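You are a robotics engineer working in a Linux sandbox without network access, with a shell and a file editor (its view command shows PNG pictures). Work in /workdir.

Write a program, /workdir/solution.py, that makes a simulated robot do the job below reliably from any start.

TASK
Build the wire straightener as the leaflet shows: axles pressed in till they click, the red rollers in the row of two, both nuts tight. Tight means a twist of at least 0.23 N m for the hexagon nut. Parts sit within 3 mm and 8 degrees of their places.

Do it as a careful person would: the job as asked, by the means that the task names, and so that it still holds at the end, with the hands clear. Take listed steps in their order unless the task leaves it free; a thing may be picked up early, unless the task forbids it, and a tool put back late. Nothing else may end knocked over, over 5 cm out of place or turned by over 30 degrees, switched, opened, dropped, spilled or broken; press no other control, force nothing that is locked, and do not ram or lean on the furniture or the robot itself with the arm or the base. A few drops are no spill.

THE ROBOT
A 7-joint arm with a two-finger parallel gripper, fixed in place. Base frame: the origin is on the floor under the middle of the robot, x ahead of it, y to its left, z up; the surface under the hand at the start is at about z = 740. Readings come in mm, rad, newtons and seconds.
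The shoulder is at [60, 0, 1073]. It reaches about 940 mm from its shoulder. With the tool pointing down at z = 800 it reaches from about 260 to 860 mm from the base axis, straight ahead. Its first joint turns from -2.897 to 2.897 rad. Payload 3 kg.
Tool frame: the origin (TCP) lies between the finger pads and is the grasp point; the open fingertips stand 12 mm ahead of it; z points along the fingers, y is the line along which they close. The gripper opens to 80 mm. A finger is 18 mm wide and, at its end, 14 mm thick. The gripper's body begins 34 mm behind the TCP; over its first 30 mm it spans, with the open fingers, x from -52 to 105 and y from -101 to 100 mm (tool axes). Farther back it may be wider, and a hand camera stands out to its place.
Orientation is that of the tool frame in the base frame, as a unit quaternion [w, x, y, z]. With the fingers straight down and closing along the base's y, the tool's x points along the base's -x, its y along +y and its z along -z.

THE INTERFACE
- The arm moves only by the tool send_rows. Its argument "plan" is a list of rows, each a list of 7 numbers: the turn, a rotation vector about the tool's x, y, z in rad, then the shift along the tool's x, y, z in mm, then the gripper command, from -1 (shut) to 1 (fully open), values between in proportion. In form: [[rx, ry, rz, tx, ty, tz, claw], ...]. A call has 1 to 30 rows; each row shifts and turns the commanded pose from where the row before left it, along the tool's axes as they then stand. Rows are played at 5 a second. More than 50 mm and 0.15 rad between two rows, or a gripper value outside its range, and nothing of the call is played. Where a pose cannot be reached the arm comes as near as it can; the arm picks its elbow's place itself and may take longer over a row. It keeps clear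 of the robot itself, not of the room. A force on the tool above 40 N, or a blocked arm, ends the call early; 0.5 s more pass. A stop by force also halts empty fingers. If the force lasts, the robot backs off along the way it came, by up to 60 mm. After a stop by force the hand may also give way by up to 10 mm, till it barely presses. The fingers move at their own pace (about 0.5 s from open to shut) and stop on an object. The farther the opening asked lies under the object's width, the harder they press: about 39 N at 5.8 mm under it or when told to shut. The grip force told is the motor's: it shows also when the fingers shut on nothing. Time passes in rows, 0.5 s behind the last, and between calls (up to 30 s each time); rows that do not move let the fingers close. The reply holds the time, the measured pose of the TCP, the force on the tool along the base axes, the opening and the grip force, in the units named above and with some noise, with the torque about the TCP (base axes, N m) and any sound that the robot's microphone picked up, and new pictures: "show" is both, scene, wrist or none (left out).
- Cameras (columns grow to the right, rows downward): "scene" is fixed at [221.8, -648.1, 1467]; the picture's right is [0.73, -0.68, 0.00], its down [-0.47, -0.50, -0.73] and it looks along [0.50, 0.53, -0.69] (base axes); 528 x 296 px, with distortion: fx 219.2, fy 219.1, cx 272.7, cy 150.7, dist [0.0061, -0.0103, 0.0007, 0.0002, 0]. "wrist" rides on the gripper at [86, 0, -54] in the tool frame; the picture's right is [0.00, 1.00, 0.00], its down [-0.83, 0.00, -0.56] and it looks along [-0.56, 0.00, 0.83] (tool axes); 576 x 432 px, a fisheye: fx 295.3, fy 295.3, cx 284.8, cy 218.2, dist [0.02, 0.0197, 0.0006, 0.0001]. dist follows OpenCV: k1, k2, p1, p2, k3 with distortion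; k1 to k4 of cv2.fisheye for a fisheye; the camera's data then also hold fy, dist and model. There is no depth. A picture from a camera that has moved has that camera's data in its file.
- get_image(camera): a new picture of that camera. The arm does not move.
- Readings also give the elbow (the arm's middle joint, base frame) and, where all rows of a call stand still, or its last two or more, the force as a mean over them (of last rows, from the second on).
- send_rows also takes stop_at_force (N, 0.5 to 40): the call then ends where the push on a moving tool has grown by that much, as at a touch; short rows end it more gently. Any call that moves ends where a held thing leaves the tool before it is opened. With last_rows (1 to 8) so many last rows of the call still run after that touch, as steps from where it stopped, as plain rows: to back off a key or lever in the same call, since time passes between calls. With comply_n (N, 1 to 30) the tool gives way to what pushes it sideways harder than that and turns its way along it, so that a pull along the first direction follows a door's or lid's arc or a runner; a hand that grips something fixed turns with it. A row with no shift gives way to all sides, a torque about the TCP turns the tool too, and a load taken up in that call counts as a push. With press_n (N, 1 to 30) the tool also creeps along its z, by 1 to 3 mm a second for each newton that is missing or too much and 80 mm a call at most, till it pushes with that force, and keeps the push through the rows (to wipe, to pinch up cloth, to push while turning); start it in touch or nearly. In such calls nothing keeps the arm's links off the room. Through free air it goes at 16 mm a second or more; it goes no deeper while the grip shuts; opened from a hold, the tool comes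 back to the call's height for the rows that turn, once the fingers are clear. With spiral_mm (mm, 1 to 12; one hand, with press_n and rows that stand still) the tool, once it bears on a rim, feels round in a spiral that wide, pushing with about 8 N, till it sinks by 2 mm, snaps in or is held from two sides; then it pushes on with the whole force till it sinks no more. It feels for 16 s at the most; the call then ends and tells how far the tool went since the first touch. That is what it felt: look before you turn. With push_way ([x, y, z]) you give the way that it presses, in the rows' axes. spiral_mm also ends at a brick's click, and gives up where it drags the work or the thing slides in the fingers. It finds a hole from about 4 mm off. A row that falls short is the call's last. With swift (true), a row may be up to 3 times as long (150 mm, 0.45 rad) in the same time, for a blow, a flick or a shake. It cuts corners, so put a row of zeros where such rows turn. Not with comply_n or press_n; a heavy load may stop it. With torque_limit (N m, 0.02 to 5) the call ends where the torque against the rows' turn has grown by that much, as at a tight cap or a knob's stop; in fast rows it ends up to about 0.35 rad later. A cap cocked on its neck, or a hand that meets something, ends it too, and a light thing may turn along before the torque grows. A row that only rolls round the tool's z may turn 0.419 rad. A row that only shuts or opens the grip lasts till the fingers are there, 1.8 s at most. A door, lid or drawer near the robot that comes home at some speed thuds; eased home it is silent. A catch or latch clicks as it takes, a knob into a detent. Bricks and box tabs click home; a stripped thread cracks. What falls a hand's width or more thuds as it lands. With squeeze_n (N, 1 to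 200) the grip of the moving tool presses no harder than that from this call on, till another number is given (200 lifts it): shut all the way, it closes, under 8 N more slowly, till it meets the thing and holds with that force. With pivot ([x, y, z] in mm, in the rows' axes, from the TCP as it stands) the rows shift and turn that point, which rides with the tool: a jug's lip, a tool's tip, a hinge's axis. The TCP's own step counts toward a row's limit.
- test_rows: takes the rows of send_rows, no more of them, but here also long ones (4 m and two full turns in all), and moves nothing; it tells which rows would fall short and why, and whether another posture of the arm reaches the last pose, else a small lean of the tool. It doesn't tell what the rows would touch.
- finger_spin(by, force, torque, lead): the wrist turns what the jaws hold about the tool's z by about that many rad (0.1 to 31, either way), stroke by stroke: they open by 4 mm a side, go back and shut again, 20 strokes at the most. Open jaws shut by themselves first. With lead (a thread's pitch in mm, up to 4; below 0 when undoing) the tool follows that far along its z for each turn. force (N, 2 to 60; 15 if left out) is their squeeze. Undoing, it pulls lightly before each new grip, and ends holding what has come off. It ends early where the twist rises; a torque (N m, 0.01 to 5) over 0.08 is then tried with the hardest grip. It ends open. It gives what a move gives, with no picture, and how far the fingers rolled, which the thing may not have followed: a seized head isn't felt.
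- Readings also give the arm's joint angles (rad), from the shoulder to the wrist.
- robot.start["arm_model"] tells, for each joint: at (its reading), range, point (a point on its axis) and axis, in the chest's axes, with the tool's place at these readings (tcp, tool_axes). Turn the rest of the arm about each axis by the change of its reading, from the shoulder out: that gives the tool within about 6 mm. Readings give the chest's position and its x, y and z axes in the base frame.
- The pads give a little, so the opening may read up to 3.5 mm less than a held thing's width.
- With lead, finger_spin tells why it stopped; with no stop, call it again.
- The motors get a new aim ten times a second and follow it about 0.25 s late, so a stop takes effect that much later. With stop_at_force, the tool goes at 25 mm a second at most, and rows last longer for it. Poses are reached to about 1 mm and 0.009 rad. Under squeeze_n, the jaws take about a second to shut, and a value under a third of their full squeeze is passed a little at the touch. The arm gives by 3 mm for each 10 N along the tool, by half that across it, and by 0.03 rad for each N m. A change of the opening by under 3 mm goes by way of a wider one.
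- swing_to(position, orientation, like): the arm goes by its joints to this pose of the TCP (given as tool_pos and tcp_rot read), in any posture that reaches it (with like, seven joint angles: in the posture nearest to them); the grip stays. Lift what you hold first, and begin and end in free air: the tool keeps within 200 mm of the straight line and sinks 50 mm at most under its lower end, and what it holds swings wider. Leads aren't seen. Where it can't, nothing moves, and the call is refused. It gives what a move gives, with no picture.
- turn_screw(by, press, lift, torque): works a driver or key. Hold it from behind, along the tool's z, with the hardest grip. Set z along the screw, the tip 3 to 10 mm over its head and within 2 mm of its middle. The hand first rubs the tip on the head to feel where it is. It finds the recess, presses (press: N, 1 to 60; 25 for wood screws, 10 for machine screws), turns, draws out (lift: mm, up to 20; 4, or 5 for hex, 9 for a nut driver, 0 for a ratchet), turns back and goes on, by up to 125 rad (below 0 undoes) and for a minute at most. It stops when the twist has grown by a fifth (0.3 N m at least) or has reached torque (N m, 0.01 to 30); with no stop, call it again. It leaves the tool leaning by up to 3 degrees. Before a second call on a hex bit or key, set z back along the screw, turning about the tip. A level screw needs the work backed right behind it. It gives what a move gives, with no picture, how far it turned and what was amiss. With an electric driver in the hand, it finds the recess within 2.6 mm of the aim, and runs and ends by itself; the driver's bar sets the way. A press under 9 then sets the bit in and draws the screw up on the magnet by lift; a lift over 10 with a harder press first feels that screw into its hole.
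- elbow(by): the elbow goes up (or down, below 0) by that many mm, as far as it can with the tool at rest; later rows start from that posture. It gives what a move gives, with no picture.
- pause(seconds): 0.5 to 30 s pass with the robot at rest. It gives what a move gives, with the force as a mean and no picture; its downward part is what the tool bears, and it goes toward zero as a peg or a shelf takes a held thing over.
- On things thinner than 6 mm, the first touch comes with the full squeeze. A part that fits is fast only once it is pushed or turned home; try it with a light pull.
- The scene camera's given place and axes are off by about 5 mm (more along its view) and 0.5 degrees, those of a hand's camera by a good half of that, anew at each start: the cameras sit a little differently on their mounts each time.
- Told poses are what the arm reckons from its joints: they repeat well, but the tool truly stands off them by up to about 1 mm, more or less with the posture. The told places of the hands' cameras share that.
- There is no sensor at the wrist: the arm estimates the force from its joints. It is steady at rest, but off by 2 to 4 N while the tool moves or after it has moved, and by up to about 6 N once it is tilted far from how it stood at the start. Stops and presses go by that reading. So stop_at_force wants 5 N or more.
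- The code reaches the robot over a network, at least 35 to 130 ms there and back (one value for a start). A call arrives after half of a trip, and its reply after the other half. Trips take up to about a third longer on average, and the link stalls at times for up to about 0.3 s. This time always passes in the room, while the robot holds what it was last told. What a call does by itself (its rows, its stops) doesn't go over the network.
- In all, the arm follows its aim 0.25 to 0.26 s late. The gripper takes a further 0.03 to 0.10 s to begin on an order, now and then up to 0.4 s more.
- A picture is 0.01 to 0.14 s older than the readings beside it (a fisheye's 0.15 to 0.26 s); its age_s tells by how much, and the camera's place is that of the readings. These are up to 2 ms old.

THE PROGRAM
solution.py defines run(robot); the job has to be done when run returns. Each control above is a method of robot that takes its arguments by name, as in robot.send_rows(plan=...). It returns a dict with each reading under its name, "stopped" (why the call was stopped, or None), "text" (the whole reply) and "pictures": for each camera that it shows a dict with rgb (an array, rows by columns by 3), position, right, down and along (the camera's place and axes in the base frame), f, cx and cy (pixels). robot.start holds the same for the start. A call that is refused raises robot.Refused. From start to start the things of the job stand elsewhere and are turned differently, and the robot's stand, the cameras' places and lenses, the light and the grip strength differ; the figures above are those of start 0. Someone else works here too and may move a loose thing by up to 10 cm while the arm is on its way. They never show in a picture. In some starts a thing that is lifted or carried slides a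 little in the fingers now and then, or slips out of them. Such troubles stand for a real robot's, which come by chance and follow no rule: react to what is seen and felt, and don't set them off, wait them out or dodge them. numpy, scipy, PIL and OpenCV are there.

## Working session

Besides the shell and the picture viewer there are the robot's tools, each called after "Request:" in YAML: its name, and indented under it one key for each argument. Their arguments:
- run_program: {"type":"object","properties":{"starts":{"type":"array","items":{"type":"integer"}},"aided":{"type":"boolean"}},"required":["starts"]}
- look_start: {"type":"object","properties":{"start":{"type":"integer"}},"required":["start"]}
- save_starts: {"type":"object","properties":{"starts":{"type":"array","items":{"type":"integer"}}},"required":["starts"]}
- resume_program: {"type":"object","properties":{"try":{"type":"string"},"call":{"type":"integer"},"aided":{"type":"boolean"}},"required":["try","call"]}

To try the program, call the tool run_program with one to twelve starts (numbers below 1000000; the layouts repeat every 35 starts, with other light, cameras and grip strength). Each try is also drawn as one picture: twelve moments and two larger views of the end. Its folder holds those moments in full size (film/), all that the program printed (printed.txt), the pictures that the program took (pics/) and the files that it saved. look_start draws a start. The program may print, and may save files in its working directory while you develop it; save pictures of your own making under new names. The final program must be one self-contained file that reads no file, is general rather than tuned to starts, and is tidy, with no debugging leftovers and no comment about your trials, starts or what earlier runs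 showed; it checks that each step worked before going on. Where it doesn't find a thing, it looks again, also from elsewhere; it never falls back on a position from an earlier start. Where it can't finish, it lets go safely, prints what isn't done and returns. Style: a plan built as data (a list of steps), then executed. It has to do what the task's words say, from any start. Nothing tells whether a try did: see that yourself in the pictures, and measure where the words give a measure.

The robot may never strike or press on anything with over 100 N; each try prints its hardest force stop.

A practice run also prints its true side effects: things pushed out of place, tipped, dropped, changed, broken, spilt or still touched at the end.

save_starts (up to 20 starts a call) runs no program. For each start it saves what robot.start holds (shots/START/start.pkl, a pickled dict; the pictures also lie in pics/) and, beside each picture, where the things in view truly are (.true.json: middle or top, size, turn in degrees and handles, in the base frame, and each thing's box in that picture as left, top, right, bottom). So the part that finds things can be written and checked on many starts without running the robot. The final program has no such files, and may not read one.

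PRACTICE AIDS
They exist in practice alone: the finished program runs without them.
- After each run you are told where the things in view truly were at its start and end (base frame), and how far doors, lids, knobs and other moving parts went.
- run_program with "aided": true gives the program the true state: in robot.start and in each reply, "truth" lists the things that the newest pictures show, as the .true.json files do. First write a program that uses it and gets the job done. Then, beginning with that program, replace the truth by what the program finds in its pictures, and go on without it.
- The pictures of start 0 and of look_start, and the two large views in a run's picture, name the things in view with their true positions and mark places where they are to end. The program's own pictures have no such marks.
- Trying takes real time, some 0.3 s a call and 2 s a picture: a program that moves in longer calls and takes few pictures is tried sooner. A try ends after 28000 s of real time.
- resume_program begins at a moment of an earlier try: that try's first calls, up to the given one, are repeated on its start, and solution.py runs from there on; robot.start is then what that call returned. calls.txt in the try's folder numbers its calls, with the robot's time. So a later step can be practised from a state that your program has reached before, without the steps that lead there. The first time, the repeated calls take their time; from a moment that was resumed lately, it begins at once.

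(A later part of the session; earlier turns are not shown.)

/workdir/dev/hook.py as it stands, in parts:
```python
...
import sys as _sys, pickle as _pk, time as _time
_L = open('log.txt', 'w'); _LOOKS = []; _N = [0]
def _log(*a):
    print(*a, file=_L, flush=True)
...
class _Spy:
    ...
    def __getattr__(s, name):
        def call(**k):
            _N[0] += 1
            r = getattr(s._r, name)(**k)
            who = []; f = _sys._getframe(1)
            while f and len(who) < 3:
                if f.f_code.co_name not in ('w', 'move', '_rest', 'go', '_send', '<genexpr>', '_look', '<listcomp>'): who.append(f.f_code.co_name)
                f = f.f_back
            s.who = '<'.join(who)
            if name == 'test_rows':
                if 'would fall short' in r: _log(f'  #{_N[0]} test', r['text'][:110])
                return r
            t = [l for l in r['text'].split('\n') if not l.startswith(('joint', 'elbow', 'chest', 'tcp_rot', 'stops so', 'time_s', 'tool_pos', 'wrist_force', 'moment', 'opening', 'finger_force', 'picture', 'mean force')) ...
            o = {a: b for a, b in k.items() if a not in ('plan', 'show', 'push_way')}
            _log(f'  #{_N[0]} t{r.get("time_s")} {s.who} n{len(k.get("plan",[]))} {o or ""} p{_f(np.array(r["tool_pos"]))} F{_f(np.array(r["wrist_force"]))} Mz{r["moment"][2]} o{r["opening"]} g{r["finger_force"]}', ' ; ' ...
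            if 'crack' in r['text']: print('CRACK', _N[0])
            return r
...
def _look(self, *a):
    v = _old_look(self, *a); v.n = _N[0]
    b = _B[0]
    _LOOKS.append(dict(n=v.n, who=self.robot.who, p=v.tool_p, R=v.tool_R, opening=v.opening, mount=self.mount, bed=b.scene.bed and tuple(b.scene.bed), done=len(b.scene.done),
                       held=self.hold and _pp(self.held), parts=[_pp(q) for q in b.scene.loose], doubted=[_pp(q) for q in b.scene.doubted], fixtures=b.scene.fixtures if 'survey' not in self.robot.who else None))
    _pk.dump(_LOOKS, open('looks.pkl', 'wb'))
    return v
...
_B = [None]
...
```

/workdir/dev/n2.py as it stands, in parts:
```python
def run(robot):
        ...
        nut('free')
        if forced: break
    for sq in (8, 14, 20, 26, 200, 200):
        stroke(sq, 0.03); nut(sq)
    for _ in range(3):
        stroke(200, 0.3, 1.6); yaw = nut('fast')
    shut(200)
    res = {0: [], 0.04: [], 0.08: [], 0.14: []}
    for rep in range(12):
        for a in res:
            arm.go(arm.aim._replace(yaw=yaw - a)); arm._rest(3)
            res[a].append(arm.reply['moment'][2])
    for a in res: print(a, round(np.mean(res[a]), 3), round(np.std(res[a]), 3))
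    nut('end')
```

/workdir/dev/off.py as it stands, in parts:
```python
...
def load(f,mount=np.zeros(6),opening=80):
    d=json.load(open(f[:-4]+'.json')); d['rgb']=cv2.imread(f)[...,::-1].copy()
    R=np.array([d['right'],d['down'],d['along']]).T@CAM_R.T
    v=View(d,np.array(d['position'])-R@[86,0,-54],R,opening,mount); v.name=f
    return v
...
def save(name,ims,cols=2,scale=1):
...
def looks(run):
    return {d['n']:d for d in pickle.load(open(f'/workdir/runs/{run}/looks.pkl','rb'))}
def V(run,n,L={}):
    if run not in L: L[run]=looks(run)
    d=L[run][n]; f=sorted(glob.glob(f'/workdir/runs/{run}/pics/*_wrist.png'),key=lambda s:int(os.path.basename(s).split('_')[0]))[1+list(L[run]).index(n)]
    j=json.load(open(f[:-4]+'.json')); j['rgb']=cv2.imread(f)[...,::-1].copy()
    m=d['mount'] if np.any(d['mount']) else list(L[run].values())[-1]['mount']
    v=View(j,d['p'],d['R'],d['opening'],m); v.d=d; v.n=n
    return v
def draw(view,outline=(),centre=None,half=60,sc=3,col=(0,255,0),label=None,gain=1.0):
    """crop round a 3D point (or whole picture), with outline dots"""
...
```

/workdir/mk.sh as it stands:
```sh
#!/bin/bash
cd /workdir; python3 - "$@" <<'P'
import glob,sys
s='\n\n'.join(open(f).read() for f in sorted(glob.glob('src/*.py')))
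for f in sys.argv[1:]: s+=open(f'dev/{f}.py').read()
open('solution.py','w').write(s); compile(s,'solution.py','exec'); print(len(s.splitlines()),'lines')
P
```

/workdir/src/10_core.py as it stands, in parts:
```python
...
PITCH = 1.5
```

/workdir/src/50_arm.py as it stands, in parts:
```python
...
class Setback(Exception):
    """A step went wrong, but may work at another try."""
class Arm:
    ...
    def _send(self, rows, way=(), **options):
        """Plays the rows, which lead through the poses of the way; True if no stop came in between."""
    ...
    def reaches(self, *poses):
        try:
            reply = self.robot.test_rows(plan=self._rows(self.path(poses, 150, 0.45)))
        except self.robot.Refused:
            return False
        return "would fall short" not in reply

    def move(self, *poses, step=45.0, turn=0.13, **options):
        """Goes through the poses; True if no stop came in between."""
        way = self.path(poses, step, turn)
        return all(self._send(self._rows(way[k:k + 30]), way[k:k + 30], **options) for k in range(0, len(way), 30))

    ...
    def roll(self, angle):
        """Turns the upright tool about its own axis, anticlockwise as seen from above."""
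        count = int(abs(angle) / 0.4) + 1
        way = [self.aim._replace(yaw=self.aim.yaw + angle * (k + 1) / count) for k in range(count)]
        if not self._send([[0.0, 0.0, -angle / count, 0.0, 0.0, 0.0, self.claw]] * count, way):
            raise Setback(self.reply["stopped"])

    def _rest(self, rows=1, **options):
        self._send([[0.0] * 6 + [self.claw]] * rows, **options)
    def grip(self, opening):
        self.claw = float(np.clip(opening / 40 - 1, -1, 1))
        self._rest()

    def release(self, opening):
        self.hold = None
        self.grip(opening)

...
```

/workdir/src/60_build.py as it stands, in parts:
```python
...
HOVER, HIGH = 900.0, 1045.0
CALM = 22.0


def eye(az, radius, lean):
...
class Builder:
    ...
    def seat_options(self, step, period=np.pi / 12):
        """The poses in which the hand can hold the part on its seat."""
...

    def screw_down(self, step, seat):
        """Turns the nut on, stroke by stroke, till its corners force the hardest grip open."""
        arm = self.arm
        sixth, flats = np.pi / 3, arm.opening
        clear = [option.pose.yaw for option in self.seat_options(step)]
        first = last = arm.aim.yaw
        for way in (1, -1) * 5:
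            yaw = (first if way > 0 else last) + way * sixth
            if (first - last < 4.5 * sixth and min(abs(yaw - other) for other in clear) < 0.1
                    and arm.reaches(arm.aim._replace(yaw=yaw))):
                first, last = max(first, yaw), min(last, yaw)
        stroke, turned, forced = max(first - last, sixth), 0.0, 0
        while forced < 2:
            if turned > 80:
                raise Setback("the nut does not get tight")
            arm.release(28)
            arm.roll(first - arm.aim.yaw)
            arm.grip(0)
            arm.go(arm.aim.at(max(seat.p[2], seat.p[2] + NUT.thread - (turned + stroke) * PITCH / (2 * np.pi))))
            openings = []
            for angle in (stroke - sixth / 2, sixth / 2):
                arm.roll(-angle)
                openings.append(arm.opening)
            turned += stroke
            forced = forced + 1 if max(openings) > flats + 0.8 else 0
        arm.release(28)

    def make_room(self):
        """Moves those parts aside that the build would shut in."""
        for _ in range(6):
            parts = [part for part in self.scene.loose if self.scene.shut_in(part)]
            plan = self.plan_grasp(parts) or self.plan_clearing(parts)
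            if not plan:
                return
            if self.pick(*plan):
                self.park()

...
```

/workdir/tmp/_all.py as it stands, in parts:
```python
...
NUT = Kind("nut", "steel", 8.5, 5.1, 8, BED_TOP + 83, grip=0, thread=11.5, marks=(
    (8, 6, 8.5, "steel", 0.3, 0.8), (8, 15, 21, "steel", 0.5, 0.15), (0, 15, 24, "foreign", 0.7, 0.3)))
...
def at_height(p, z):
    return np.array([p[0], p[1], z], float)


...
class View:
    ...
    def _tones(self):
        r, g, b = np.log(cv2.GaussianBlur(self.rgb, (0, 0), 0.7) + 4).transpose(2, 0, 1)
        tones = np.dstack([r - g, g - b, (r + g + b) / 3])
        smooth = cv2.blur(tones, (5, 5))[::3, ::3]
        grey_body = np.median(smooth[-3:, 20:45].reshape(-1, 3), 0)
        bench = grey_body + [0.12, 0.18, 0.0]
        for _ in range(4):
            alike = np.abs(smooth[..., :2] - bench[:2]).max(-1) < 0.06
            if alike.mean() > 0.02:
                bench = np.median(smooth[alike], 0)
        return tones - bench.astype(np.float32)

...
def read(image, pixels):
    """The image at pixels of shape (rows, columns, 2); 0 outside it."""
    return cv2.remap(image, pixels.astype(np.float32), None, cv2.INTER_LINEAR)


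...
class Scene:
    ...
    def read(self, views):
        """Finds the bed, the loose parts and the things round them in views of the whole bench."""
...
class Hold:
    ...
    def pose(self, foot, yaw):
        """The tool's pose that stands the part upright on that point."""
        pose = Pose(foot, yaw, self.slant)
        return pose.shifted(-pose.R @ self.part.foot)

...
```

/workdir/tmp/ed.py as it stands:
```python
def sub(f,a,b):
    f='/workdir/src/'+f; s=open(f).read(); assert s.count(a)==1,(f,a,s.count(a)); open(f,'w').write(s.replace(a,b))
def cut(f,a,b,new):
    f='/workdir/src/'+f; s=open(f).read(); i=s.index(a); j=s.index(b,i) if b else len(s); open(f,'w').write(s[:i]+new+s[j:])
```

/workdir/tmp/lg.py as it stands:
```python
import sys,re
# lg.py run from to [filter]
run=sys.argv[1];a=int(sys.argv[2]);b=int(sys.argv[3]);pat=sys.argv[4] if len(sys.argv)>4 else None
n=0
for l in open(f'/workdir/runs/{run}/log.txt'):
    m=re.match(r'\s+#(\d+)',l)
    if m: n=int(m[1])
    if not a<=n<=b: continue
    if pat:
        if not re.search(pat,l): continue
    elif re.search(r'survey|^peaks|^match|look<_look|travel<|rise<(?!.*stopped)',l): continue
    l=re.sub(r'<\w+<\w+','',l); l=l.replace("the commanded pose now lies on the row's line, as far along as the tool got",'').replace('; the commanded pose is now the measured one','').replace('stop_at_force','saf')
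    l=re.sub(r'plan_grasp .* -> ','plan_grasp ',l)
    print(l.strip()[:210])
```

View /workdir/runs/019_start8/film.png

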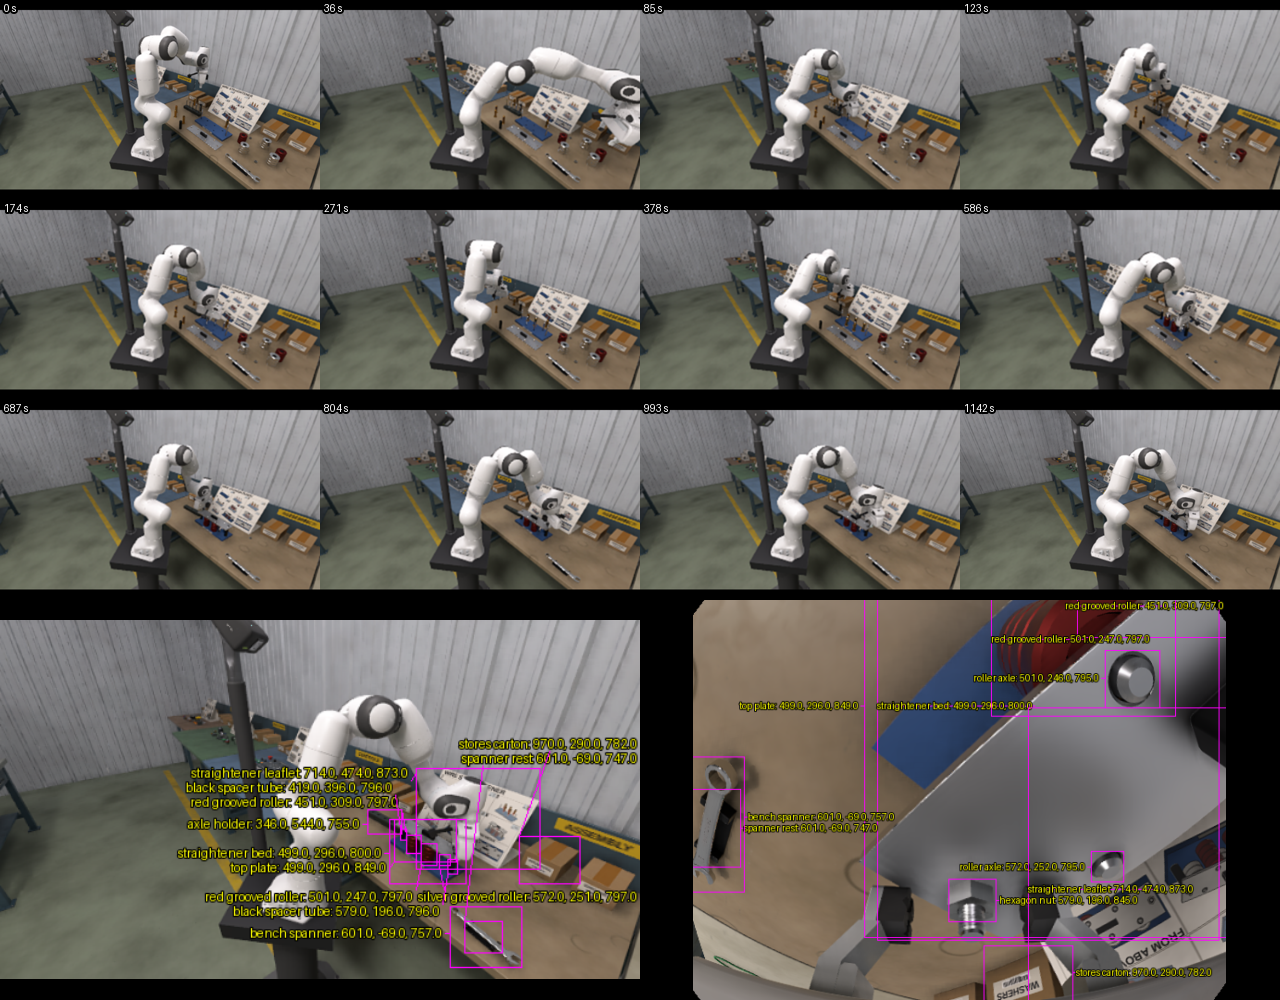

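```bash
cd /workdir; python3 - <<'E'
s=open('dev/n2.py').read()
s=s.replace("    q7 =","""    old = arm._read
    def rd(r):
        old(r)
        if r.get('stopped'): print('STOP', r['time_s'], r['stopped'], r['tool_pos'], r['wrist_force'], r['opening'])
    arm._read = rd
    q7 =""").replace("range(12)","range(4)")
open('dev/n2.py','w').write(s)
E
./mk.sh n2
```

```text
1538 lines
```

Request:
resume_program:
  try: "018_start8"
  call: 547

```text
start 8: the program ran to its end; ended at 1072 s after 119 calls; force stops 0; side effects: none; picture: runs/020_start8/film.png
truly, at the start (base frame, mm): straightener bed middle [499.0, 296.0, 800.0], turned -51.0 degrees; bronze liner middle [372.0, 688.0, 778.0], turned 62.0 degrees; silver grooved roller middle [656.0, 61.0, 776.0], turned -81.0 degrees; bronze liner middle [623.0, 329.0, 778.0], turned 47.0 degrees; silver grooved roller middle [824.0, 123.0, 776.0], turned -154.0 degrees; bronze liner middle [184.0, 509.0, 778.0], turned 62.0 degrees; silver grooved roller middle [797.0, -13.0, 776.0], turned 138.0 degrees; bronze liner middle [181.0, 429.0, 778.0], turned 125.0 degrees; red grooved roller middle [683.0, 157.0, 776.0], turned -101.0 degrees; bronze liner middle [259.0, 335.0, 778.0], turned 164.0 degrees; red grooved roller middle [863.0, 32.0, 776.0], turned -133.0 degrees; black spacer tube middle [234.0, 258.0, 778.0], turned 127.0 degrees; black spacer tube middle [428.0, 570.0, 778.0], turned 2.0 degrees; top plate middle [413.0, 185.0, 754.0], turned -47.0 degrees; roller axle middle [287.0, 604.0, 794.0], turned -45.0 degrees; roller axle middle [317.0, 574.0, 794.0], turned -45.0 degrees
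truly, at the end (base frame, mm): straightener bed middle [499.0, 296.0, 800.0], turned -51.0 degrees; silver grooved roller middle [572.0, 251.0, 797.0], turned -103.0 degrees; red grooved roller middle [451.0, 309.0, 797.0], turned -162.0 degrees; red grooved roller middle [501.0, 247.0, 797.0], turned -179.0 degrees; black spacer tube middle [579.0, 196.0, 796.0], turned 21.0 degrees; black spacer tube middle [419.0, 396.0, 796.0], turned -28.0 degrees; top plate middle [499.0, 296.0, 849.0], turned -51.0 degrees; roller axle middle [572.0, 252.0, 795.0], turned -74.0 degrees; roller axle middle [501.0, 246.0, 795.0], turned -90.0 degrees; hexagon nut middle [579.0, 196.0, 845.0], turned 87.0 degrees; spanner rest middle [601.0, -69.0, 747.0], turned -52.0 degrees; bench spanner middle [601.0, -69.0, 757.0], turned -52.0 degrees; straightener leaflet middle [714.0, 474.0, 873.0], turned -50.0 degrees; stores carton middle [970.0, 290.0, 782.0], turned -50.0 degrees; axle holder middle [346.0, 544.0, 755.0], turned -45.0 degrees
[578.8 195.9 854.6] -1.8361808754785678 [0.979, 0.443, -0.604, 2.19, 0.431, 0.623, 1.901]
start nut [579.2 196.9] -0.6 0.74
  stroke 8 0.1 16.8 [(16.8, 0.2, 6.8), (17.5, 0.14, 9.7)]
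free nut [578.8 196.6] 5.9 0.67
  stroke 8 0.1 16.8 [(19.1, 0.2, 9.1), (17.5, 0.14, 7.8)]
free nut [578.8 196.8] 2.1 0.72
  stroke 8 0.03 16.8 [(19.1, -0.01, 9.7), (16.8, 0.14, 6.6)]
8 nut [578.9 196.8] 0.3 0.67
  stroke 14 0.03 16.8 [(19.1, 0.17, 15.4), (17.2, -0.08, 13.5)]
14 nut [579.  196.7] -1.5 0.74
  stroke 20 0.03 16.6 [(18.9, 0.27, 19.5), (17.5, -0.13, 18.2)]
20 nut [579.  196.4] -8.5 0.7
  stroke 26 0.03 16.6 [(18.6, 0.18, 29.1), (16.8, -0.02, 23.6)]
26 nut [578.7 196.4] -12.3 0.65
  stroke 200 0.03 16.6 [(18.6, 0.22, 30.9), (16.8, -0.14, 31.0)]
200 nut [578.9 196.6] -15.2 0.7
  stroke 200 0.03 16.6 [(18.6, 0.24, 30.7), (16.6, 0.08, 31.0)]
200 nut [579.  196.3] -14.1 0.72
  stroke 200 0.3 16.6 [(17.9, 0.07, 31.3), (18.4, 0.12, 31.0)]
fast nut [578.9 196.3] -12.7 0.76
  stroke 200 0.3 16.6 [(18.2, -0.08, 31.5), (18.6, 0.12, 31.3)]
fast nut [579.6 196.4] -9.4 0.7
  stroke 200 0.3 17.0 [(18.4, 0.05, 31.2), (18.6, 0.04, 31.0)]
fast nut [579.  196.5] -15.4 0.78
0 0.008 0.096
0.04 0.225 0.092
0.08 0.28 0.075
0.14 0.325 0.049
end nut [579.3 196.6] -19.8 0.72
```

```bash
cd /workdir; python3 - <<'E'
exec(open('tmp/ed.py').read())
f='50_arm.py'
sub(f,'''        if not self._send([[0.0, 0.0, -angle / count, 0.0, 0.0, 0.0, self.claw]] * count, way):
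            raise Setback(self.reply["stopped"])

    def _rest(self''','''        self._send([[0.0, 0.0, -angle / count, 0.0, 0.0, 0.0, self.claw]] * count, way)

    def rest(self''')
s=open('src/50_arm.py').read().replace('self._rest(','self.rest('); open('src/50_arm.py','w').write(s)
f='60_build.py'
cut(f,'    def screw_down','    def make_room','''    def swing_room(self, step):
        """The yaws, whole sixths of a turn apart, between which the hand can turn a nut on its stud."""
        arm = self.arm
        clear = np.array([option.pose.yaw for option in self.seat_options(step)])
        first = last = arm.aim.yaw
        for way in (1, -1) * 5:
            yaw = (first if way > 0 else last) + way * SIXTH
            if first - last < 4.5 * SIXTH and np.any(np.abs(clear - yaw) < 0.1) and arm.reaches(arm.aim._replace(yaw=yaw)):
                first, last = max(first, yaw), min(last, yaw)
        return first, min(last, first - SIXTH)

    def screw_down(self, step, seat):
        """Turns the nut on, stroke by stroke, till its corners force the hardest grip open."""
        arm = self.arm
        stud, flats = arm.p, arm.opening
        first, last = self.swing_room(step)
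        turned, forced = 0.0, 0

        def take_anew():
            arm.release(28)
            arm.roll(first - arm.aim.yaw)
            arm.grip(0)
            arm.move(arm.aim._replace(p=at_height(stud, seat.p[2] + max(NUT.thread - turned * PITCH / (2 * np.pi), 0.5))))

        while forced < 2:
            turned += first - last
            if turned > 85:
                raise Setback("the nut does not get tight")
            take_anew()
            openings = []
            for angle in (last - first + SIXTH / 2, -SIXTH / 2):
                arm.roll(angle)
                openings.append(arm.opening)
            forced = forced + 1 if max(openings) > flats + 0.8 else 0
        take_anew()
        self.tighten(flats)
        arm.release(28)

    def tighten(self, flats):
        """Turns on slowly, and lingers where the corners begin to lift the fingers: the twist is greatest there."""
        arm = self.arm
        for _ in range(15):
            before = arm.opening
            arm.roll(-SIXTH / 15)
            if before < arm.opening < flats + 1.5:
                arm.rest(25)

''')
sub(f,"CALM = 22.0\n","CALM = 22.0\nSIXTH = np.pi / 3\n")
s=open('dev/hook.py').read().replace("'_rest'","'rest'")
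s=s.replace("            r = getattr(s._r, name)(**k)\n","            for h in _PRE: h(name, k)\n            r = getattr(s._r, name)(**k)\n            if r.get('truth') and k.get('show'): _TRUTH[_N[0]] = r['truth']\n")
s=s.replace("_N = [0]\n","_N = [0]; _PRE = []; _TRUTH = {}\n")
s=s.replace("done=len(b.scene.done),","done=len(b.scene.done), truth=_TRUTH.pop(v.n, None),")
open('dev/hook.py','w').write(s)
open('dev/drop.py','w').write('''

# ---- dev: let go on purpose during the carry
_rng = np.random.default_rng(int(_time.time()) % 1000); _DROPPED = set(); _CHANCE = {'axle': .5, 'bronze liner': .4, 'spacer tube': .6, 'red roller': .4, 'silver roller': .3, 'top plate': .5, 'nut': .6}
def _drop(name, k):
    b = _B[0]
    if name != 'send_rows' or not b.arm.hold or len(b.scene.done) in _DROPPED: return
    f = _sys._getframe(); names = []
    while f: names.append(f.f_code.co_name); f = f.f_back
    if 'line_up' not in names or 'travel' not in names or 'rise' in names or len(k['plan']) < 8: return
    _DROPPED.add(len(b.scene.done))
    if _rng.random() > _CHANCE[b.arm.hold.kind.name]: return
    at = int(_rng.integers(0, 7))
    wide = (b.arm.hold.width + 8) / 40 - 1
    k['plan'] = k['plan'][:at] + [r[:6] + [wide] for r in k['plan'][at:at + 2]] + [[0.0] * 6 + [wide]] * 4 + [[0.0] * 6 + [-1.0]] * 6
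    _log('DROP', b.arm.hold.kind.name, at); print('DROP', b.arm.hold.kind.name, end=' ')
_PRE.append(_drop)
''')
E
./mk.sh hook drop
```

```text
1598 lines
```

Request:
run_program:
  starts: [2,3]
  aided: true

```text
start 2: the program ran to its end; ended at 612 s after 383 calls; force stops 0; side effects: none; picture: runs/021_start2/film.png
truly, at the start (base frame, mm): straightener bed middle [322.0, -407.0, 800.0], turned -135.0 degrees; bronze liner middle [441.0, -10.0, 778.0], turned 55.0 degrees; silver grooved roller middle [223.0, -600.0, 776.0], turned -122.0 degrees; bronze liner middle [489.0, -192.0, 778.0], turned -77.0 degrees; silver grooved roller middle [80.0, -532.0, 776.0], turned 83.0 degrees; bronze liner middle [624.0, -67.0, 778.0], turned 167.0 degrees; silver grooved roller middle [172.0, -712.0, 776.0], turned 108.0 degrees; bronze liner middle [438.0, -251.0, 778.0], turned 59.0 degrees; red grooved roller middle [23.0, -597.0, 776.0], turned -56.0 degrees; bronze liner middle [374.0, -126.0, 778.0], turned 153.0 degrees; red grooved roller middle [108.0, -782.0, 776.0], turned -169.0 degrees; black spacer tube middle [538.0, -66.0, 778.0], turned -109.0 degrees; black spacer tube middle [417.0, -58.0, 778.0], turned -172.0 degrees; top plate middle [243.0, -272.0, 754.0], turned -131.0 degrees; roller axle middle [648.0, -179.0, 794.0], turned -145.0 degrees; roller axle middle [613.0, -203.0, 794.0], turned -145.0 degrees
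truly, at the end (base frame, mm): straightener bed middle [322.0, -407.0, 800.0], turned -135.0 degrees; bronze liner middle [441.0, -10.0, 778.0], turned 55.0 degrees; silver grooved roller middle [223.0, -600.0, 776.0], turned -122.0 degrees; bronze liner middle [579.0, 66.0, 778.0], turned -47.0 degrees; silver grooved roller middle [80.0, -532.0, 776.0], turned 83.0 degrees; bronze liner middle [624.0, -67.0, 778.0], turned 167.0 degrees; silver grooved roller middle [172.0, -712.0, 776.0], turned 108.0 degrees; bronze liner middle [435.0, -250.0, 778.0], turned 60.0 degrees; red grooved roller middle [23.0, -597.0, 776.0], turned -56.0 degrees; bronze liner middle [374.0, -126.0, 778.0], turned 153.0 degrees; red grooved roller middle [108.0, -782.0, 776.0], turned -169.0 degrees; black spacer tube middle [538.0, -66.0, 778.0], turned -109.0 degrees; black spacer tube middle [417.0, -58.0, 778.0], turned -172.0 degrees; top plate middle [243.0, -272.0, 754.0], turned -131.0 degrees; roller axle middle [399.0, -371.0, 795.0], turned 139.0 degrees; roller axle middle [342.0, -427.0, 795.0], turned 140.0 degrees
DROP axle # 110 Setback: the axle slipped out of the fingers
DROP axle # 205 Setback: the axle slipped out of the fingers
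# 231 Setback: the axle is not where it seemed to be
# 258 Setback: the axle is not where it seemed to be
# 280 Setback: no axle is within reach
# 306 Setback: the axle is not where it seemed to be
# 333 Setback: the axle is not where it seemed to be
# 355 Setback: no axle is within reach
# 381 Setback: the axle is not where it seemed to be
# 381 Not done: axle, bronze liner, bronze liner, bronze liner, bronze liner, bronze liner, spacer tube, spacer tube, red roller, red roller, silver roller, silver roller, silver roller, top plate, nut, nut

start 3: the program ran to its end; ended at 494 s after 268 calls; force stops 0; side effects: none; picture: runs/021_start3/film.png
truly, at the start (base frame, mm): straightener bed middle [515.0, -10.0, 800.0], turned -90.0 degrees; bronze liner middle [605.0, -71.0, 778.0], turned -178.0 degrees; silver grooved roller middle [595.0, -232.0, 776.0], turned -55.0 degrees; bronze liner middle [494.0, 187.0, 778.0], turned -147.0 degrees; silver grooved roller middle [511.0, -203.0, 776.0], turned 101.0 degrees; bronze liner middle [432.0, 187.0, 778.0], turned -176.0 degrees; silver grooved roller middle [564.0, -398.0, 776.0], turned -121.0 degrees; bronze liner middle [482.0, 410.0, 778.0], turned -147.0 degrees; red grooved roller middle [558.0, -482.0, 776.0], turned 24.0 degrees; bronze liner middle [686.0, 362.0, 778.0], turned 86.0 degrees; red grooved roller middle [477.0, -292.0, 776.0], turned -70.0 degrees; black spacer tube middle [331.0, 310.0, 778.0], turned -114.0 degrees; black spacer tube middle [415.0, 252.0, 778.0], turned -173.0 degrees; top plate middle [357.0, -1.0, 754.0], turned -88.0 degrees; roller axle middle [593.0, 367.0, 794.0], turned -93.0 degrees; roller axle middle [591.0, 325.0, 794.0],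 turned -93.0 degrees
truly, at the end (base frame, mm): straightener bed middle [515.0, -10.0, 800.0], turned -90.0 degrees; bronze liner middle [605.0, -71.0, 778.0], turned -178.0 degrees; silver grooved roller middle [595.0, -232.0, 776.0], turned -55.0 degrees; bronze liner middle [494.0, 187.0, 778.0], turned -147.0 degrees; silver grooved roller middle [511.0, -203.0, 776.0], turned 101.0 degrees; bronze liner middle [432.0, 187.0, 778.0], turned -176.0 degrees; silver grooved roller middle [564.0, -398.0, 776.0], turned -121.0 degrees; bronze liner middle [482.0, 410.0, 778.0], turned -147.0 degrees; red grooved roller middle [558.0, -482.0, 776.0], turned 24.0 degrees; bronze liner middle [686.0, 362.0, 778.0], turned 86.0 degrees; red grooved roller middle [477.0, -292.0, 776.0], turned -70.0 degrees; black spacer tube middle [331.0, 310.0, 778.0], turned -114.0 degrees; black spacer tube middle [415.0, 252.0, 778.0], turned -173.0 degrees; top plate middle [357.0, -1.0, 754.0], turned -88.0 degrees; roller axle middle [593.0, 303.0, 820.0], turned -110.0 degrees; roller axle middle [590.0, 325.0, 794.0], turned -93.0 degrees
DROP axle # 50 Setback: the axle slipped out of the fingers
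# 80 Setback: the hand met something on its way to the axle
# 111 Setback: the hand met something on its way to the axle
# 142 Setback: the hand met something on its way to the axle
# 173 Setback: the hand met something on its way to the axle
# 204 Setback: the hand met something on its way to the axle
# 235 Setback: the hand met something on its way to the axle
# 266 Setback: the hand met something on its way to the axle
# 266 Not done: axle, axle, axle, axle, axle, bronze liner, bronze liner, bronze liner, bronze liner, bronze liner, spacer tube, spacer tube, red roller, red roller, silver roller, silver roller, silver roller, top plate, nut, nut
```

```bash
cd /workdir; sed -i 's/    l=re.sub(r.plan_grasp .\* -> .,.plan_grasp .,l)/    l=re.sub(r"(plan_grasp|plan_clearing|plan_rolling) .* -> ",r"\\1 ",l); l=re.sub(r"^read .*?(\\S+ \\S*@\\S*ax0).*",r"read \\1",l)/' tmp/lg.py; python3 tmp/lg.py 021_start3 48 82 | cut -c1-200; echo; python3 tmp/lg.py 021_start2 108 260 | grep -v "grip n1\|test" | cut -c1-180
```

```text
DROP axle 3
#50 t88.7 grip n1  p[592.4, 267.0, 963.8] F[-0.2, -2.0, -0.9] Mz-0.14 o80.0 g0.1
SETBACK the axle slipped out of the fingers
fit_bed [[V53 V55 V57 V59 V61 V63 V65 V67 V69 V71] (514.0,-9.4,270.0) [[-80.0, 29.0], [0.0, 29.0], [80.0, 29.0], [-40.0, -29.0], [40.0, -29.0]] [5 3 2]] -> [(514.0,-9.3,270.1) 0.93]
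fit_standing [[V65 V71 V67] axle@(589.0,325.6,0.0)] -> [axle@(589.3,325.4,0.0) 0.85]
fit_standing [[V65 V71 V63] axle@(583.0,241.6,0.0)] -> [axle@(585.5,241.6,0.0) 0.85]
fit_standing [[V65 V71 V67] axle@(585.0,283.6,0.0)] -> [axle@(587.5,283.3,0.0) 0.84]
fit_standing [[V65 V63 V71] axle@(581.0,197.6,0.0)] -> [axle@(583.3,199.7,0.0) 0.95]
fit_lying [[V55 V61 V59] axle@(501.0,-162.3,0.0)ax0.000] -> [axle@(502.2,-151.6,-0.1)ax0.000 0.43]
fit_lying [[V65 V63 V67] axle@(767.0,475.7,97.4)ax0.000] -> [axle@(769.6,472.6,95.1)ax0.000 0.52]
fit_lying [[V53 V71 V55] axle@(451.0,45.7,91.7)z758ax0.000] -> [axle@(448.0,51.9,90.0)z758ax0.000 0.31]
fit_lying [[V55 V53 V57] axle@(451.0,-90.3,91.7)z758ax0.000] -> [axle@(447.9,-85.1,90.7)z758ax0.000 0.36]
fit_lying [[V65 V71 V63] axle@(569.0,231.7,85.9)z770ax0.000] -> [axle@(568.7,229.1,87.7)z764ax-0.015 0.53]
fit_lying [[V65 V63 V71] axle@(601.0,229.7,85.9)z770ax0.000] -> [axle@(600.2,227.3,87.4)z762ax0.191 0.41]
read [ [V53 V55 V57 V59 V61 V63 V65 V67 V69 V71]] -> None [top plate@(356.0,0.7,91.5) red roller@(557.0,-480.3,0.0) red roller@(477.0,-292.3,0.0) silver roller@(563.0,-396.3,0.0) silver roller@(511.0,
plan_grasp [axle@(587.0,325.7,0.0) [7.41 Pose([587.0, 325.7, 826.0],1.05,0.00) 30.00 Hold(axle,[0.0, 0.0, 82.0],-0.000)]]  cpu1.2
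#74 t135.8 look n1  p[543.9, 350.5, 946.3] F[-0.1, -2.8, 0.5] Mz-0.01 o80.0 g0.0
#75 t136.9 inspect n2  p[587.2, 326.2, 916.3] F[0.5, -1.5, -0.3] Mz-0.08 o80.0 g0.1
#76 t137.8 look n1  p[587.2, 326.0, 916.0] F[0.3, -1.6, -0.7] Mz-0.11 o80.0 g0.0
fit_standing [[V76 V74] axle@(587.0,325.7,0.0)] -> [axle@(589.8,326.2,0.0) 0.71]
plan_grasp [axle@(589.8,326.2,0.0) [7.41 Pose([589.8, 326.2, 826.0],1.05,0.00) 30.00 Hold(axle,[0.0, 0.0, 82.0],-0.000)]]
#78 t139.3 grip n1  p[587.4, 325.8, 916.2] F[0.2, -1.9, -0.1] Mz-0.16 o29.7 g0.0
#79 t140.8 approach n4  p[590.1, 326.4, 869.8] F[0.2, -2.5, 0.2] Mz0.05 o29.7 g0.0
#80 t143.3 pick n5 {'saf': 9} p[590.6, 326.7, 835.3] F[0.9, -1.9, 2.3] Mz-0.25 o29.7 g0.0 stopped in row 5: the force on the tool changed by as much as was asked;
SETBACK the hand met something on its way to the axle

DROP axle 5
SETBACK the axle slipped out of the fingers
fit_bed [[V113 V115 V117 V119 V121 V123 V125 V127 V129 V131] (320.8,-406.2,225.0) [[-40.0, -29.0], [40.0, -29.0]] [5 3 2]] -> [(320.7,-406.5,224.9) 0.93]
fit_standing [[V125 V131 V113] axle@(507.5,-275.5,0.0)] -> [axle@(509.1,-274.3,0.0) 0.75]
fit_lying [[V131 V125 V113] axle@(455.7,-265.5,74.5)ax0.000] -> [axle@(452.4,-265.9,64.8)ax0.000 0.49]
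fit_lying [[V121 V123 V119] axle@(261.7,-827.5,40.1)ax0.000] -> [axle@(258.9,-827.9,41.4)ax0.000 0.47]
fit_lying [[V113 V115 V131] axle@(317.7,-321.5,45.8)z758ax0.000] -> [axle@(325.4,-308.6,45.1)z758ax0.000 0.28]
fit_lying [[V115 V113 V121] axle@(227.7,-411.5,45.8)z758ax0.000] -> [axle@(230.4,-403.7,44.5)z758ax0.000 0.21]
fit_lying [[V125 V131 V113] axle@(523.7,-245.5,34.4)z770ax0.000] -> [axle@(523.6,-245.7,37.8)z770ax0.000 0.34]
fit_lying [[V125 V131 V123] axle@(539.7,-271.5,34.4)z770ax0.000] -> [axle@(541.1,-270.2,36.1)z765ax0.049 0.45]
read nut@(137.7,-603.5,0.0) axle@(452.4,-265.9,64.8)ax0
plan_grasp [axle@(509.7,-273.5,0.0) [6.70 Pose([509.7, -273.5, 826.0],-0.52,0.00) 30.00 Hold(axle,[0.0, 0.0, 82.0],-0.000)]]
#134 t213.2 look n1  p[534.9, -230.3, 946.2] F[0.3, 0.6, 1.5] Mz-0.06 o79.9 g0.2
#135 t214.3 inspect n2  p[509.7, -273.4, 916.0] F[0.4, 0.5, 0.5] Mz0.09 o79.9 g0.0
#136 t215.0 look n1  p[509.5, -273.5, 916.1] F[0.4, 0.3, 0.5] Mz-0.05 o79.9 g0.0
fit_standing [[V136 V134] axle@(509.7,-273.5,0.0)] -> [axle@(509.6,-274.5,0.0) 0.72]
plan_grasp [axle@(509.6,-274.5,0.0) [6.70 Pose([509.6, -274.5, 826.0],-0.52,0.00) 30.00 Hold(axle,[0.0, 0.0, 82.0],-0.000)]]
#139 t217.9 approach n4  p[509.3, -274.6, 869.7] F[-0.2, -0.7, 0.6] Mz-0.02 o30.3 g0.0
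#140 t220.2 pick n5 {'saf': 9} p[509.7, -275.0, 825.8] F[-0.4, 0.0, 1.5] Mz0.0 o30.3 g0.1
pick [ axle@(509.6,-274.5,0.0) [6.70 Pose([509.7, -273.5, 826.0],-0.52,0.00) 30.00 Hold(axle,[0.0, 0.0, 82.0],-0.000)]] -> True Hold(axle,[0.21, 0.0, 81.9],-0.000)
#145 t226.8 look n1  p[328.9, -357.4, 963.7] F[1.4, 0.2, 0.1] Mz0.04 o11.6 g30.9
fit_held [V145 axle@(328.6,-357.4,-30.0)z882] -> [axle@(328.8,-357.4,-30.0)z881 0.90]
fit_bed [[V145] (320.7,-406.5,224.9) [[-40.0, -29.0], [40.0, -29.0]] [5 3 2]] -> [(320.3,-406.0,225.0) 0.92]
#146 t227.7 line_up n1  p[328.9, -357.5, 964.5] F[1.3, -0.9, -0.4] Mz0.03 o11.6 g31.5
#147 t229.5 line_up n6  p[328.7, -357.4, 845.4] F[-0.1, -1.1, -0.8] Mz0.04 o11.6 g31.3
line_up [ [axle [-40.0, -29.0]]] -> Pose([328.2, -357.4, 828.3],-0.52,0.00)
#148 t231.2 lower n4 {'saf': 8} p[329.2, -357.7, 827.1] F[2.1, -1.1, -3.3] Mz0.03 o11.6 g31.1 heard: snap ; stopped in row 4: the force on the tool changed by as much as was asked;
lower [ Pose([328.2, -357.4, 828.3],-0.52,0.00)] -> True
#149 t232.9 press n6 {'press_n': 22} p[329.3, -357.9, 827.0] F[-0.9, 4.3, 21.5] Mz0.11 o11.6 g31.5
press_home [] -> True
carry_out [ [axle [-40.0, -29.0]]] -> None  cpu1.3
plan_grasp None
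plan_grasp [bronze liner@(487.7,-191.5,0.0) [6.82 Pose([487.7, -191.5, 800.0],-0.52,0.00) 38.00 Hold(bronze liner,[0.0, 0.0, 60.0],-0.000)]]
plan_clearing [bronze liner@(487.7,-191.5,0.0) [6.82 Pose([487.7, -191.5, 800.0],-0.52,0.00) 38.00 Hold(bronze liner,[0.0, 0.0, 60.0],-0.000)]]
#155 t240.5 look n1  p[462.6, -233.9, 929.9] F[1.0, -0.1, 0.2] Mz-0.06 o23.6 g0.1
#156 t241.6 inspect n2  p[487.3, -191.2, 899.9] F[0.9, -1.1, -0.6] Mz0.03 o23.6 g0.0
#157 t242.4 look n1  p[487.3, -191.4, 899.9] F[1.2, -0.7, -0.4] Mz-0.04 o23.6 g0.1
fit_standing [[V157 V155] bronze liner@(487.7,-191.5,0.0)] -> [bronze liner@(488.4,-191.5,0.0) 0.98]
plan_grasp [bronze liner@(488.4,-191.5,0.0) [6.82 Pose([488.4, -191.5, 800.0],-0.52,0.00) 38.00 Hold(bronze liner,[0.0, 0.0, 60.0],-0.000)]]
#160 t245.0 approach n4  p[488.5, -191.9, 842.0] F[3.0, -0.5, 1.3] Mz0.06 o37.6 g0.1
#161 t247.3 pick n5 {'saf': 9} p[487.7, -191.3, 800.3] F[2.2, -0.1, 0.4] Mz-0.04 o37.6 g0.1
pick [ bronze liner@(488.4,-191.5,0.0) [6.82 Pose([487.7, -191.5, 800.0],-0.52,0.00) 38.00 Hold(bronze liner,[0.0, 0.0, 60.0],-0.000)]] -> True Hold(bronze liner,[-0.76, 0.0, 60.2]
plan_parking [] -> [[577.71, 66.53] Pose([576.9, 66.5, 800.2],-0.00,-0.00)]
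#166 t254.7 look n1  p[576.9, 66.3, 942.1] F[-0.1, -1.9, -0.8] Mz-0.03 o21.1 g31.3
fit_held [V166 bronze liner@(577.6,66.3,-0.1)z882] -> [bronze liner@(577.4,67.0,-0.1)z882 0.78]
#167 t256.7 park n7  p[578.2, 65.8, 814.2] F[0.8, 0.7, 0.0] Mz0.08 o21.1 g30.6
#168 t258.7 park n7 {'saf': 6} p[578.3, 66.0, 800.4] F[-0.2, 0.8, 2.5] Mz-0.15 o21.1 g31.1 stopped in row 7: the force on the tool changed by as much as was asked;
park [] -> None
plan_grasp [axle@(452.4,-265.9,64.8)ax0.000 [53.52 Pose([469.4, -229.6, 755.8],1.13,0.50) 30.00 Hold(axle,[74.29, 0.0, 51.74],-1.071)]]
#173 t265.3 look n1  p[443.4, -168.6, 929.3] F[-0.5, -0.7, 0.4] Mz-0.03 o36.0 g0.1
#174 t266.4 inspect n2  p[488.9, -189.7, 899.5] F[-0.7, 2.2, 0.0] Mz-0.13 o36.0 g0.0
#175 t267.2 look n1  p[488.8, -189.8, 899.4] F[0.2, 1.8, 0.1] Mz-0.13 o36.0 g0.0
fit_lying [[V175 V173] axle@(452.4,-265.9,64.8)ax0.000] -> [axle@(450.5,-262.2,65.1)ax0.000 0.58]
plan_grasp [axle@(450.5,-262.2,65.1)ax0.000 [53.92 Pose([467.4, -226.0, 755.8],1.14,0.50) 30.00 Hold(axle,[74.29, -0.0, 51.74],-1.071)]]
#180 t273.4 approach n8  p[467.7, -226.7, 781.4] F[-1.0, -0.2, 0.4] Mz0.02 o29.9 g0.0
#181 t275.0 pick n3 {'saf': 9} p[466.6, -226.3, 756.1] F[-1.3, -0.5, 0.5] Mz0.04 o29.9 g0.1
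pick [ axle@(450.5,-262.2,65.1)ax0.000 [53.52 Pose([469.4, -229.6, 755.8],1.13,0.50) 30.00 Hold(axle,[74.29, 0.0, 51.74],-1.071)]] -> True Hold(axle,[74.82, -0.0, 52.84],-1.071) cp
plan_parking [] -> [[-126.29, -645.47] Pose([-126.3, -635.0, 831.0],-1.57,-1.07)]
#187 t288.8 look n1  p[-125.8, -635.0, 967.7] F[-1.0, -2.7, -2.1] Mz0.07 o11.2 g30.6
fit_held [V187 axle@(-126.0,-645.4,-89.9)z877] -> [axle@(-127.0,-648.0,-89.8)z878ax0.996 0.74]
#188 t290.8 park n7  p[-124.9, -636.0, 845.8] F[-0.4, -0.8, -0.4] Mz0.07 o11.2 g31.0
#189 t293.0 park n7 {'saf': 6} p[-124.9, -636.4, 828.7] F[-2.0, -0.9, 1.0] Mz0.19 o11.2 g30.9 stopped in row 7: the force on the tool changed by as much as was asked;
park [] -> None
plan_grasp [axle@(-125.9,-645.9,-89.9) [6.70 Pose([-125.9, -645.9, 822.0],-1.83,0.00) 30.00 Hold(axle,[0.0, 0.0, 82.0],-0.000)]]
#194 t298.8 look n1  p[-174.1, -632.8, 942.0] F[1.0, -0.8, 1.0] Mz-0.08 o28.2 g0.1
#195 t299.9 inspect n2  p[-125.9, -646.6, 912.4] F[1.0, 0.3, 0.8] Mz0.02 o28.2 g0.0
#196 t300.6 look n1  p[-126.0, -646.4, 912.5] F[1.1, 0.0, 0.5] Mz0.05 o28.2 g0.1
fit_standing [[V196 V194] axle@(-125.9,-645.9,-89.9)] -> [axle@(-126.2,-651.6,-89.9) 0.67]
plan_grasp [axle@(-126.2,-651.6,-89.9) [6.69 Pose([-126.2, -651.6, 822.0],-1.83,0.00) 30.00 Hold(axle,[0.0, 0.0, 82.0],-0.000)]]
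#199 t303.6 approach n4  p[-125.8, -651.7, 866.1] F[1.7, 0.7, 0.3] Mz-0.01 o30.3 g0.0
#200 t305.9 pick n5 {'saf': 9} p[-126.2, -651.8, 821.6] F[0.9, 0.4, 2.2] Mz0.05 o30.3 g0.1
pick [ axle@(-126.2,-651.6,-89.9) [6.70 Pose([-125.9, -645.9, 822.0],-1.83,0.00) 30.00 Hold(axle,[0.0, 0.0, 82.0],-0.000)]] -> True Hold(axle,[0.22, 0.0, 81.7],-0.000)
DROP axle 3
SETBACK the axle slipped out of the fingers
fit_bed [[V208 V210 V212 V214 V216 V218 V220 V222 V224 V226] (320.3,-406.0,225.0) [[40.0, -29.0]] [5 3 2]] -> [(320.5,-406.6,224.9) 0.87]
read [ [V208 V210 V212 V214 V216 V218 V220 V222 V224 V226]] -> None [top plate@(242.5,-272.6,49.7) red roller@(21.5,-597.6,0.0) red roller@(107.5,-779.6,0.0) silver roller@(79.5,-5
plan_grasp [axle@(653.5,-187.6,0.0) [6.73 Pose([653.5, -187.6, 826.0],-0.26,0.00) 30.00 Hold(axle,[0.0, 0.0, 82.0],-0.000)]]
#229 t351.9 look n1  p[640.8, -236.2, 945.6] F[-1.2, -0.6, 0.4] Mz-0.17 o80.1 g0.0
#230 t353.0 inspect n2  p[653.2, -188.1, 915.5] F[0.4, -0.3, 0.2] Mz-0.06 o80.1 g0.2
#231 t353.7 look n1  p[653.3, -187.8, 916.3] F[0.7, 0.5, 0.3] Mz0.03 o80.1 g0.1
fit_standing [[V231 V229] axle@(653.5,-187.6,0.0)] -> [axle@(648.9,-187.9,0.0) 0.18]
SETBACK the axle is not where it seemed to be
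fit_bed [[V235 V237 V239 V241 V243 V245 V247 V249 V251 V253] (320.5,-406.6,224.9) [[40.0, -29.0]] [5 3 2]] -> [(320.5,-406.4,224.9) 0.94]
read [ [V235 V237 V239 V241 V243 V245 V247 V249 V251 V253]] -> None [top plate@(242.5,-272.4,49.7) red roller@(21.5,-597.4,0.0) red roller@(107.5,-779.4,0.0) silver roller@(221.5,-
plan_grasp [axle@(625.5,-197.4,0.0) [6.78 Pose([625.5, -197.4, 826.0],-0.26,0.00) 30.00 Hold(axle,[0.0, 0.0, 82.0],-0.000)]]
#256 t392.7 look n1  p[612.2, -245.4, 946.5] F[-1.6, -0.7, -1.7] Mz0.09 o80.1 g0.0
#257 t393.7 inspect n2  p[625.4, -196.9, 916.0] F[1.1, -0.6, 0.1] Mz-0.17 o80.1 g0.0
#258 t394.5 look n1  p[625.3, -196.8, 915.9] F[0.8, -0.2, -0.1] Mz0.03 o80.1 g0.1
fit_standing [[V258 V256] axle@(625.5,-197.4,0.0)] -> [axle@(620.5,-194.6,0.0) 0.28]
SETBACK the axle is not where it seemed to be
```

```bash
cd /workdir; cat > tmp/v.py <<'E'
exec(open('/workdir/dev/off.py').read())
# v.py run:n[:x,y,z[:half]] ...
ims=[]
for a in sys.argv[1:]:
    q=a.split(':'); v=V(q[0],int(q[1]))
    if len(q)>2:
        h=int(q[3]) if len(q)>3 else 60
        ims.append(draw(v,(),[float(x) for x in q[2].split(',')],h,200/h,gain=1.2))
    else: ims.append(draw(v,sc=1,gain=1.2))
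save('tmp/a.png',ims,min(len(ims),3 if len(ims)!=4 else 2))
E
rm -f tmp/a.png; python3 tmp/v.py 021_start3:65:593,303,800 021_start3:71:593,303,800 021_start3:76:593,303,830:120 021_start2:220:570,-240,760:100 021_start2:226:450,-300,760:100 021_start2:208:300,-450,760:120; python3 - <<'E'
import pickle
for r,ns in(('021_start2',(208,210,212,214,216,218,220,222,224,226)),):
    L={d['n']:d for d in pickle.load(open(f'/workdir/runs/{r}/looks.pkl','rb'))}
    S=set()
    for n in ns:
        t=L[n]['truth']
        for x in (t if isinstance(t,list) else t.get('things',t) or []):
            if 'axle' in x['name']: S.add((x['name'],*x['centre']))
    print(S, L[208]['p'])
E
python3 tmp/lg.py 021_start2 200 206 '#'
```

```text
{('roller axle', 399.0, -371.0, 795.0), ('roller axle', 342.0, -427.0, 795.0)} [ 232.9 -383.8 1041.9]
#200 t305.9 pick n5 {'saf': 9} p[-126.2, -651.8, 821.6] F[0.9, 0.4, 2.2] Mz0.05 o30.3 g0.1
#201 t306.9 grip n1  p[-126.2, -651.8, 821.7] F[0.9, 0.3, 2.1] Mz0.12 o11.6 g31.2
#203 t309.1 rise n7  p[-125.7, -651.4, 964.0] F[1.1, -0.5, -0.7] Mz0.05 o11.6 g30.6
#204 t312.9 travel n15  p[-22.7, -629.1, 963.7] F[-0.8, -0.3, 1.0] Mz0.02 o0.0 g24.1 heard: thud
#205 t314.1 grip n1  p[-22.7, -629.1, 963.7] F[-0.4, -0.4, 0.9] Mz0.03 o80.1 g0.0
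#206 t314.8 grip n1  p[-22.7, -629.1, 963.7] F[-0.6, -0.4, 0.8] Mz0.0 o80.1 g0.3
```

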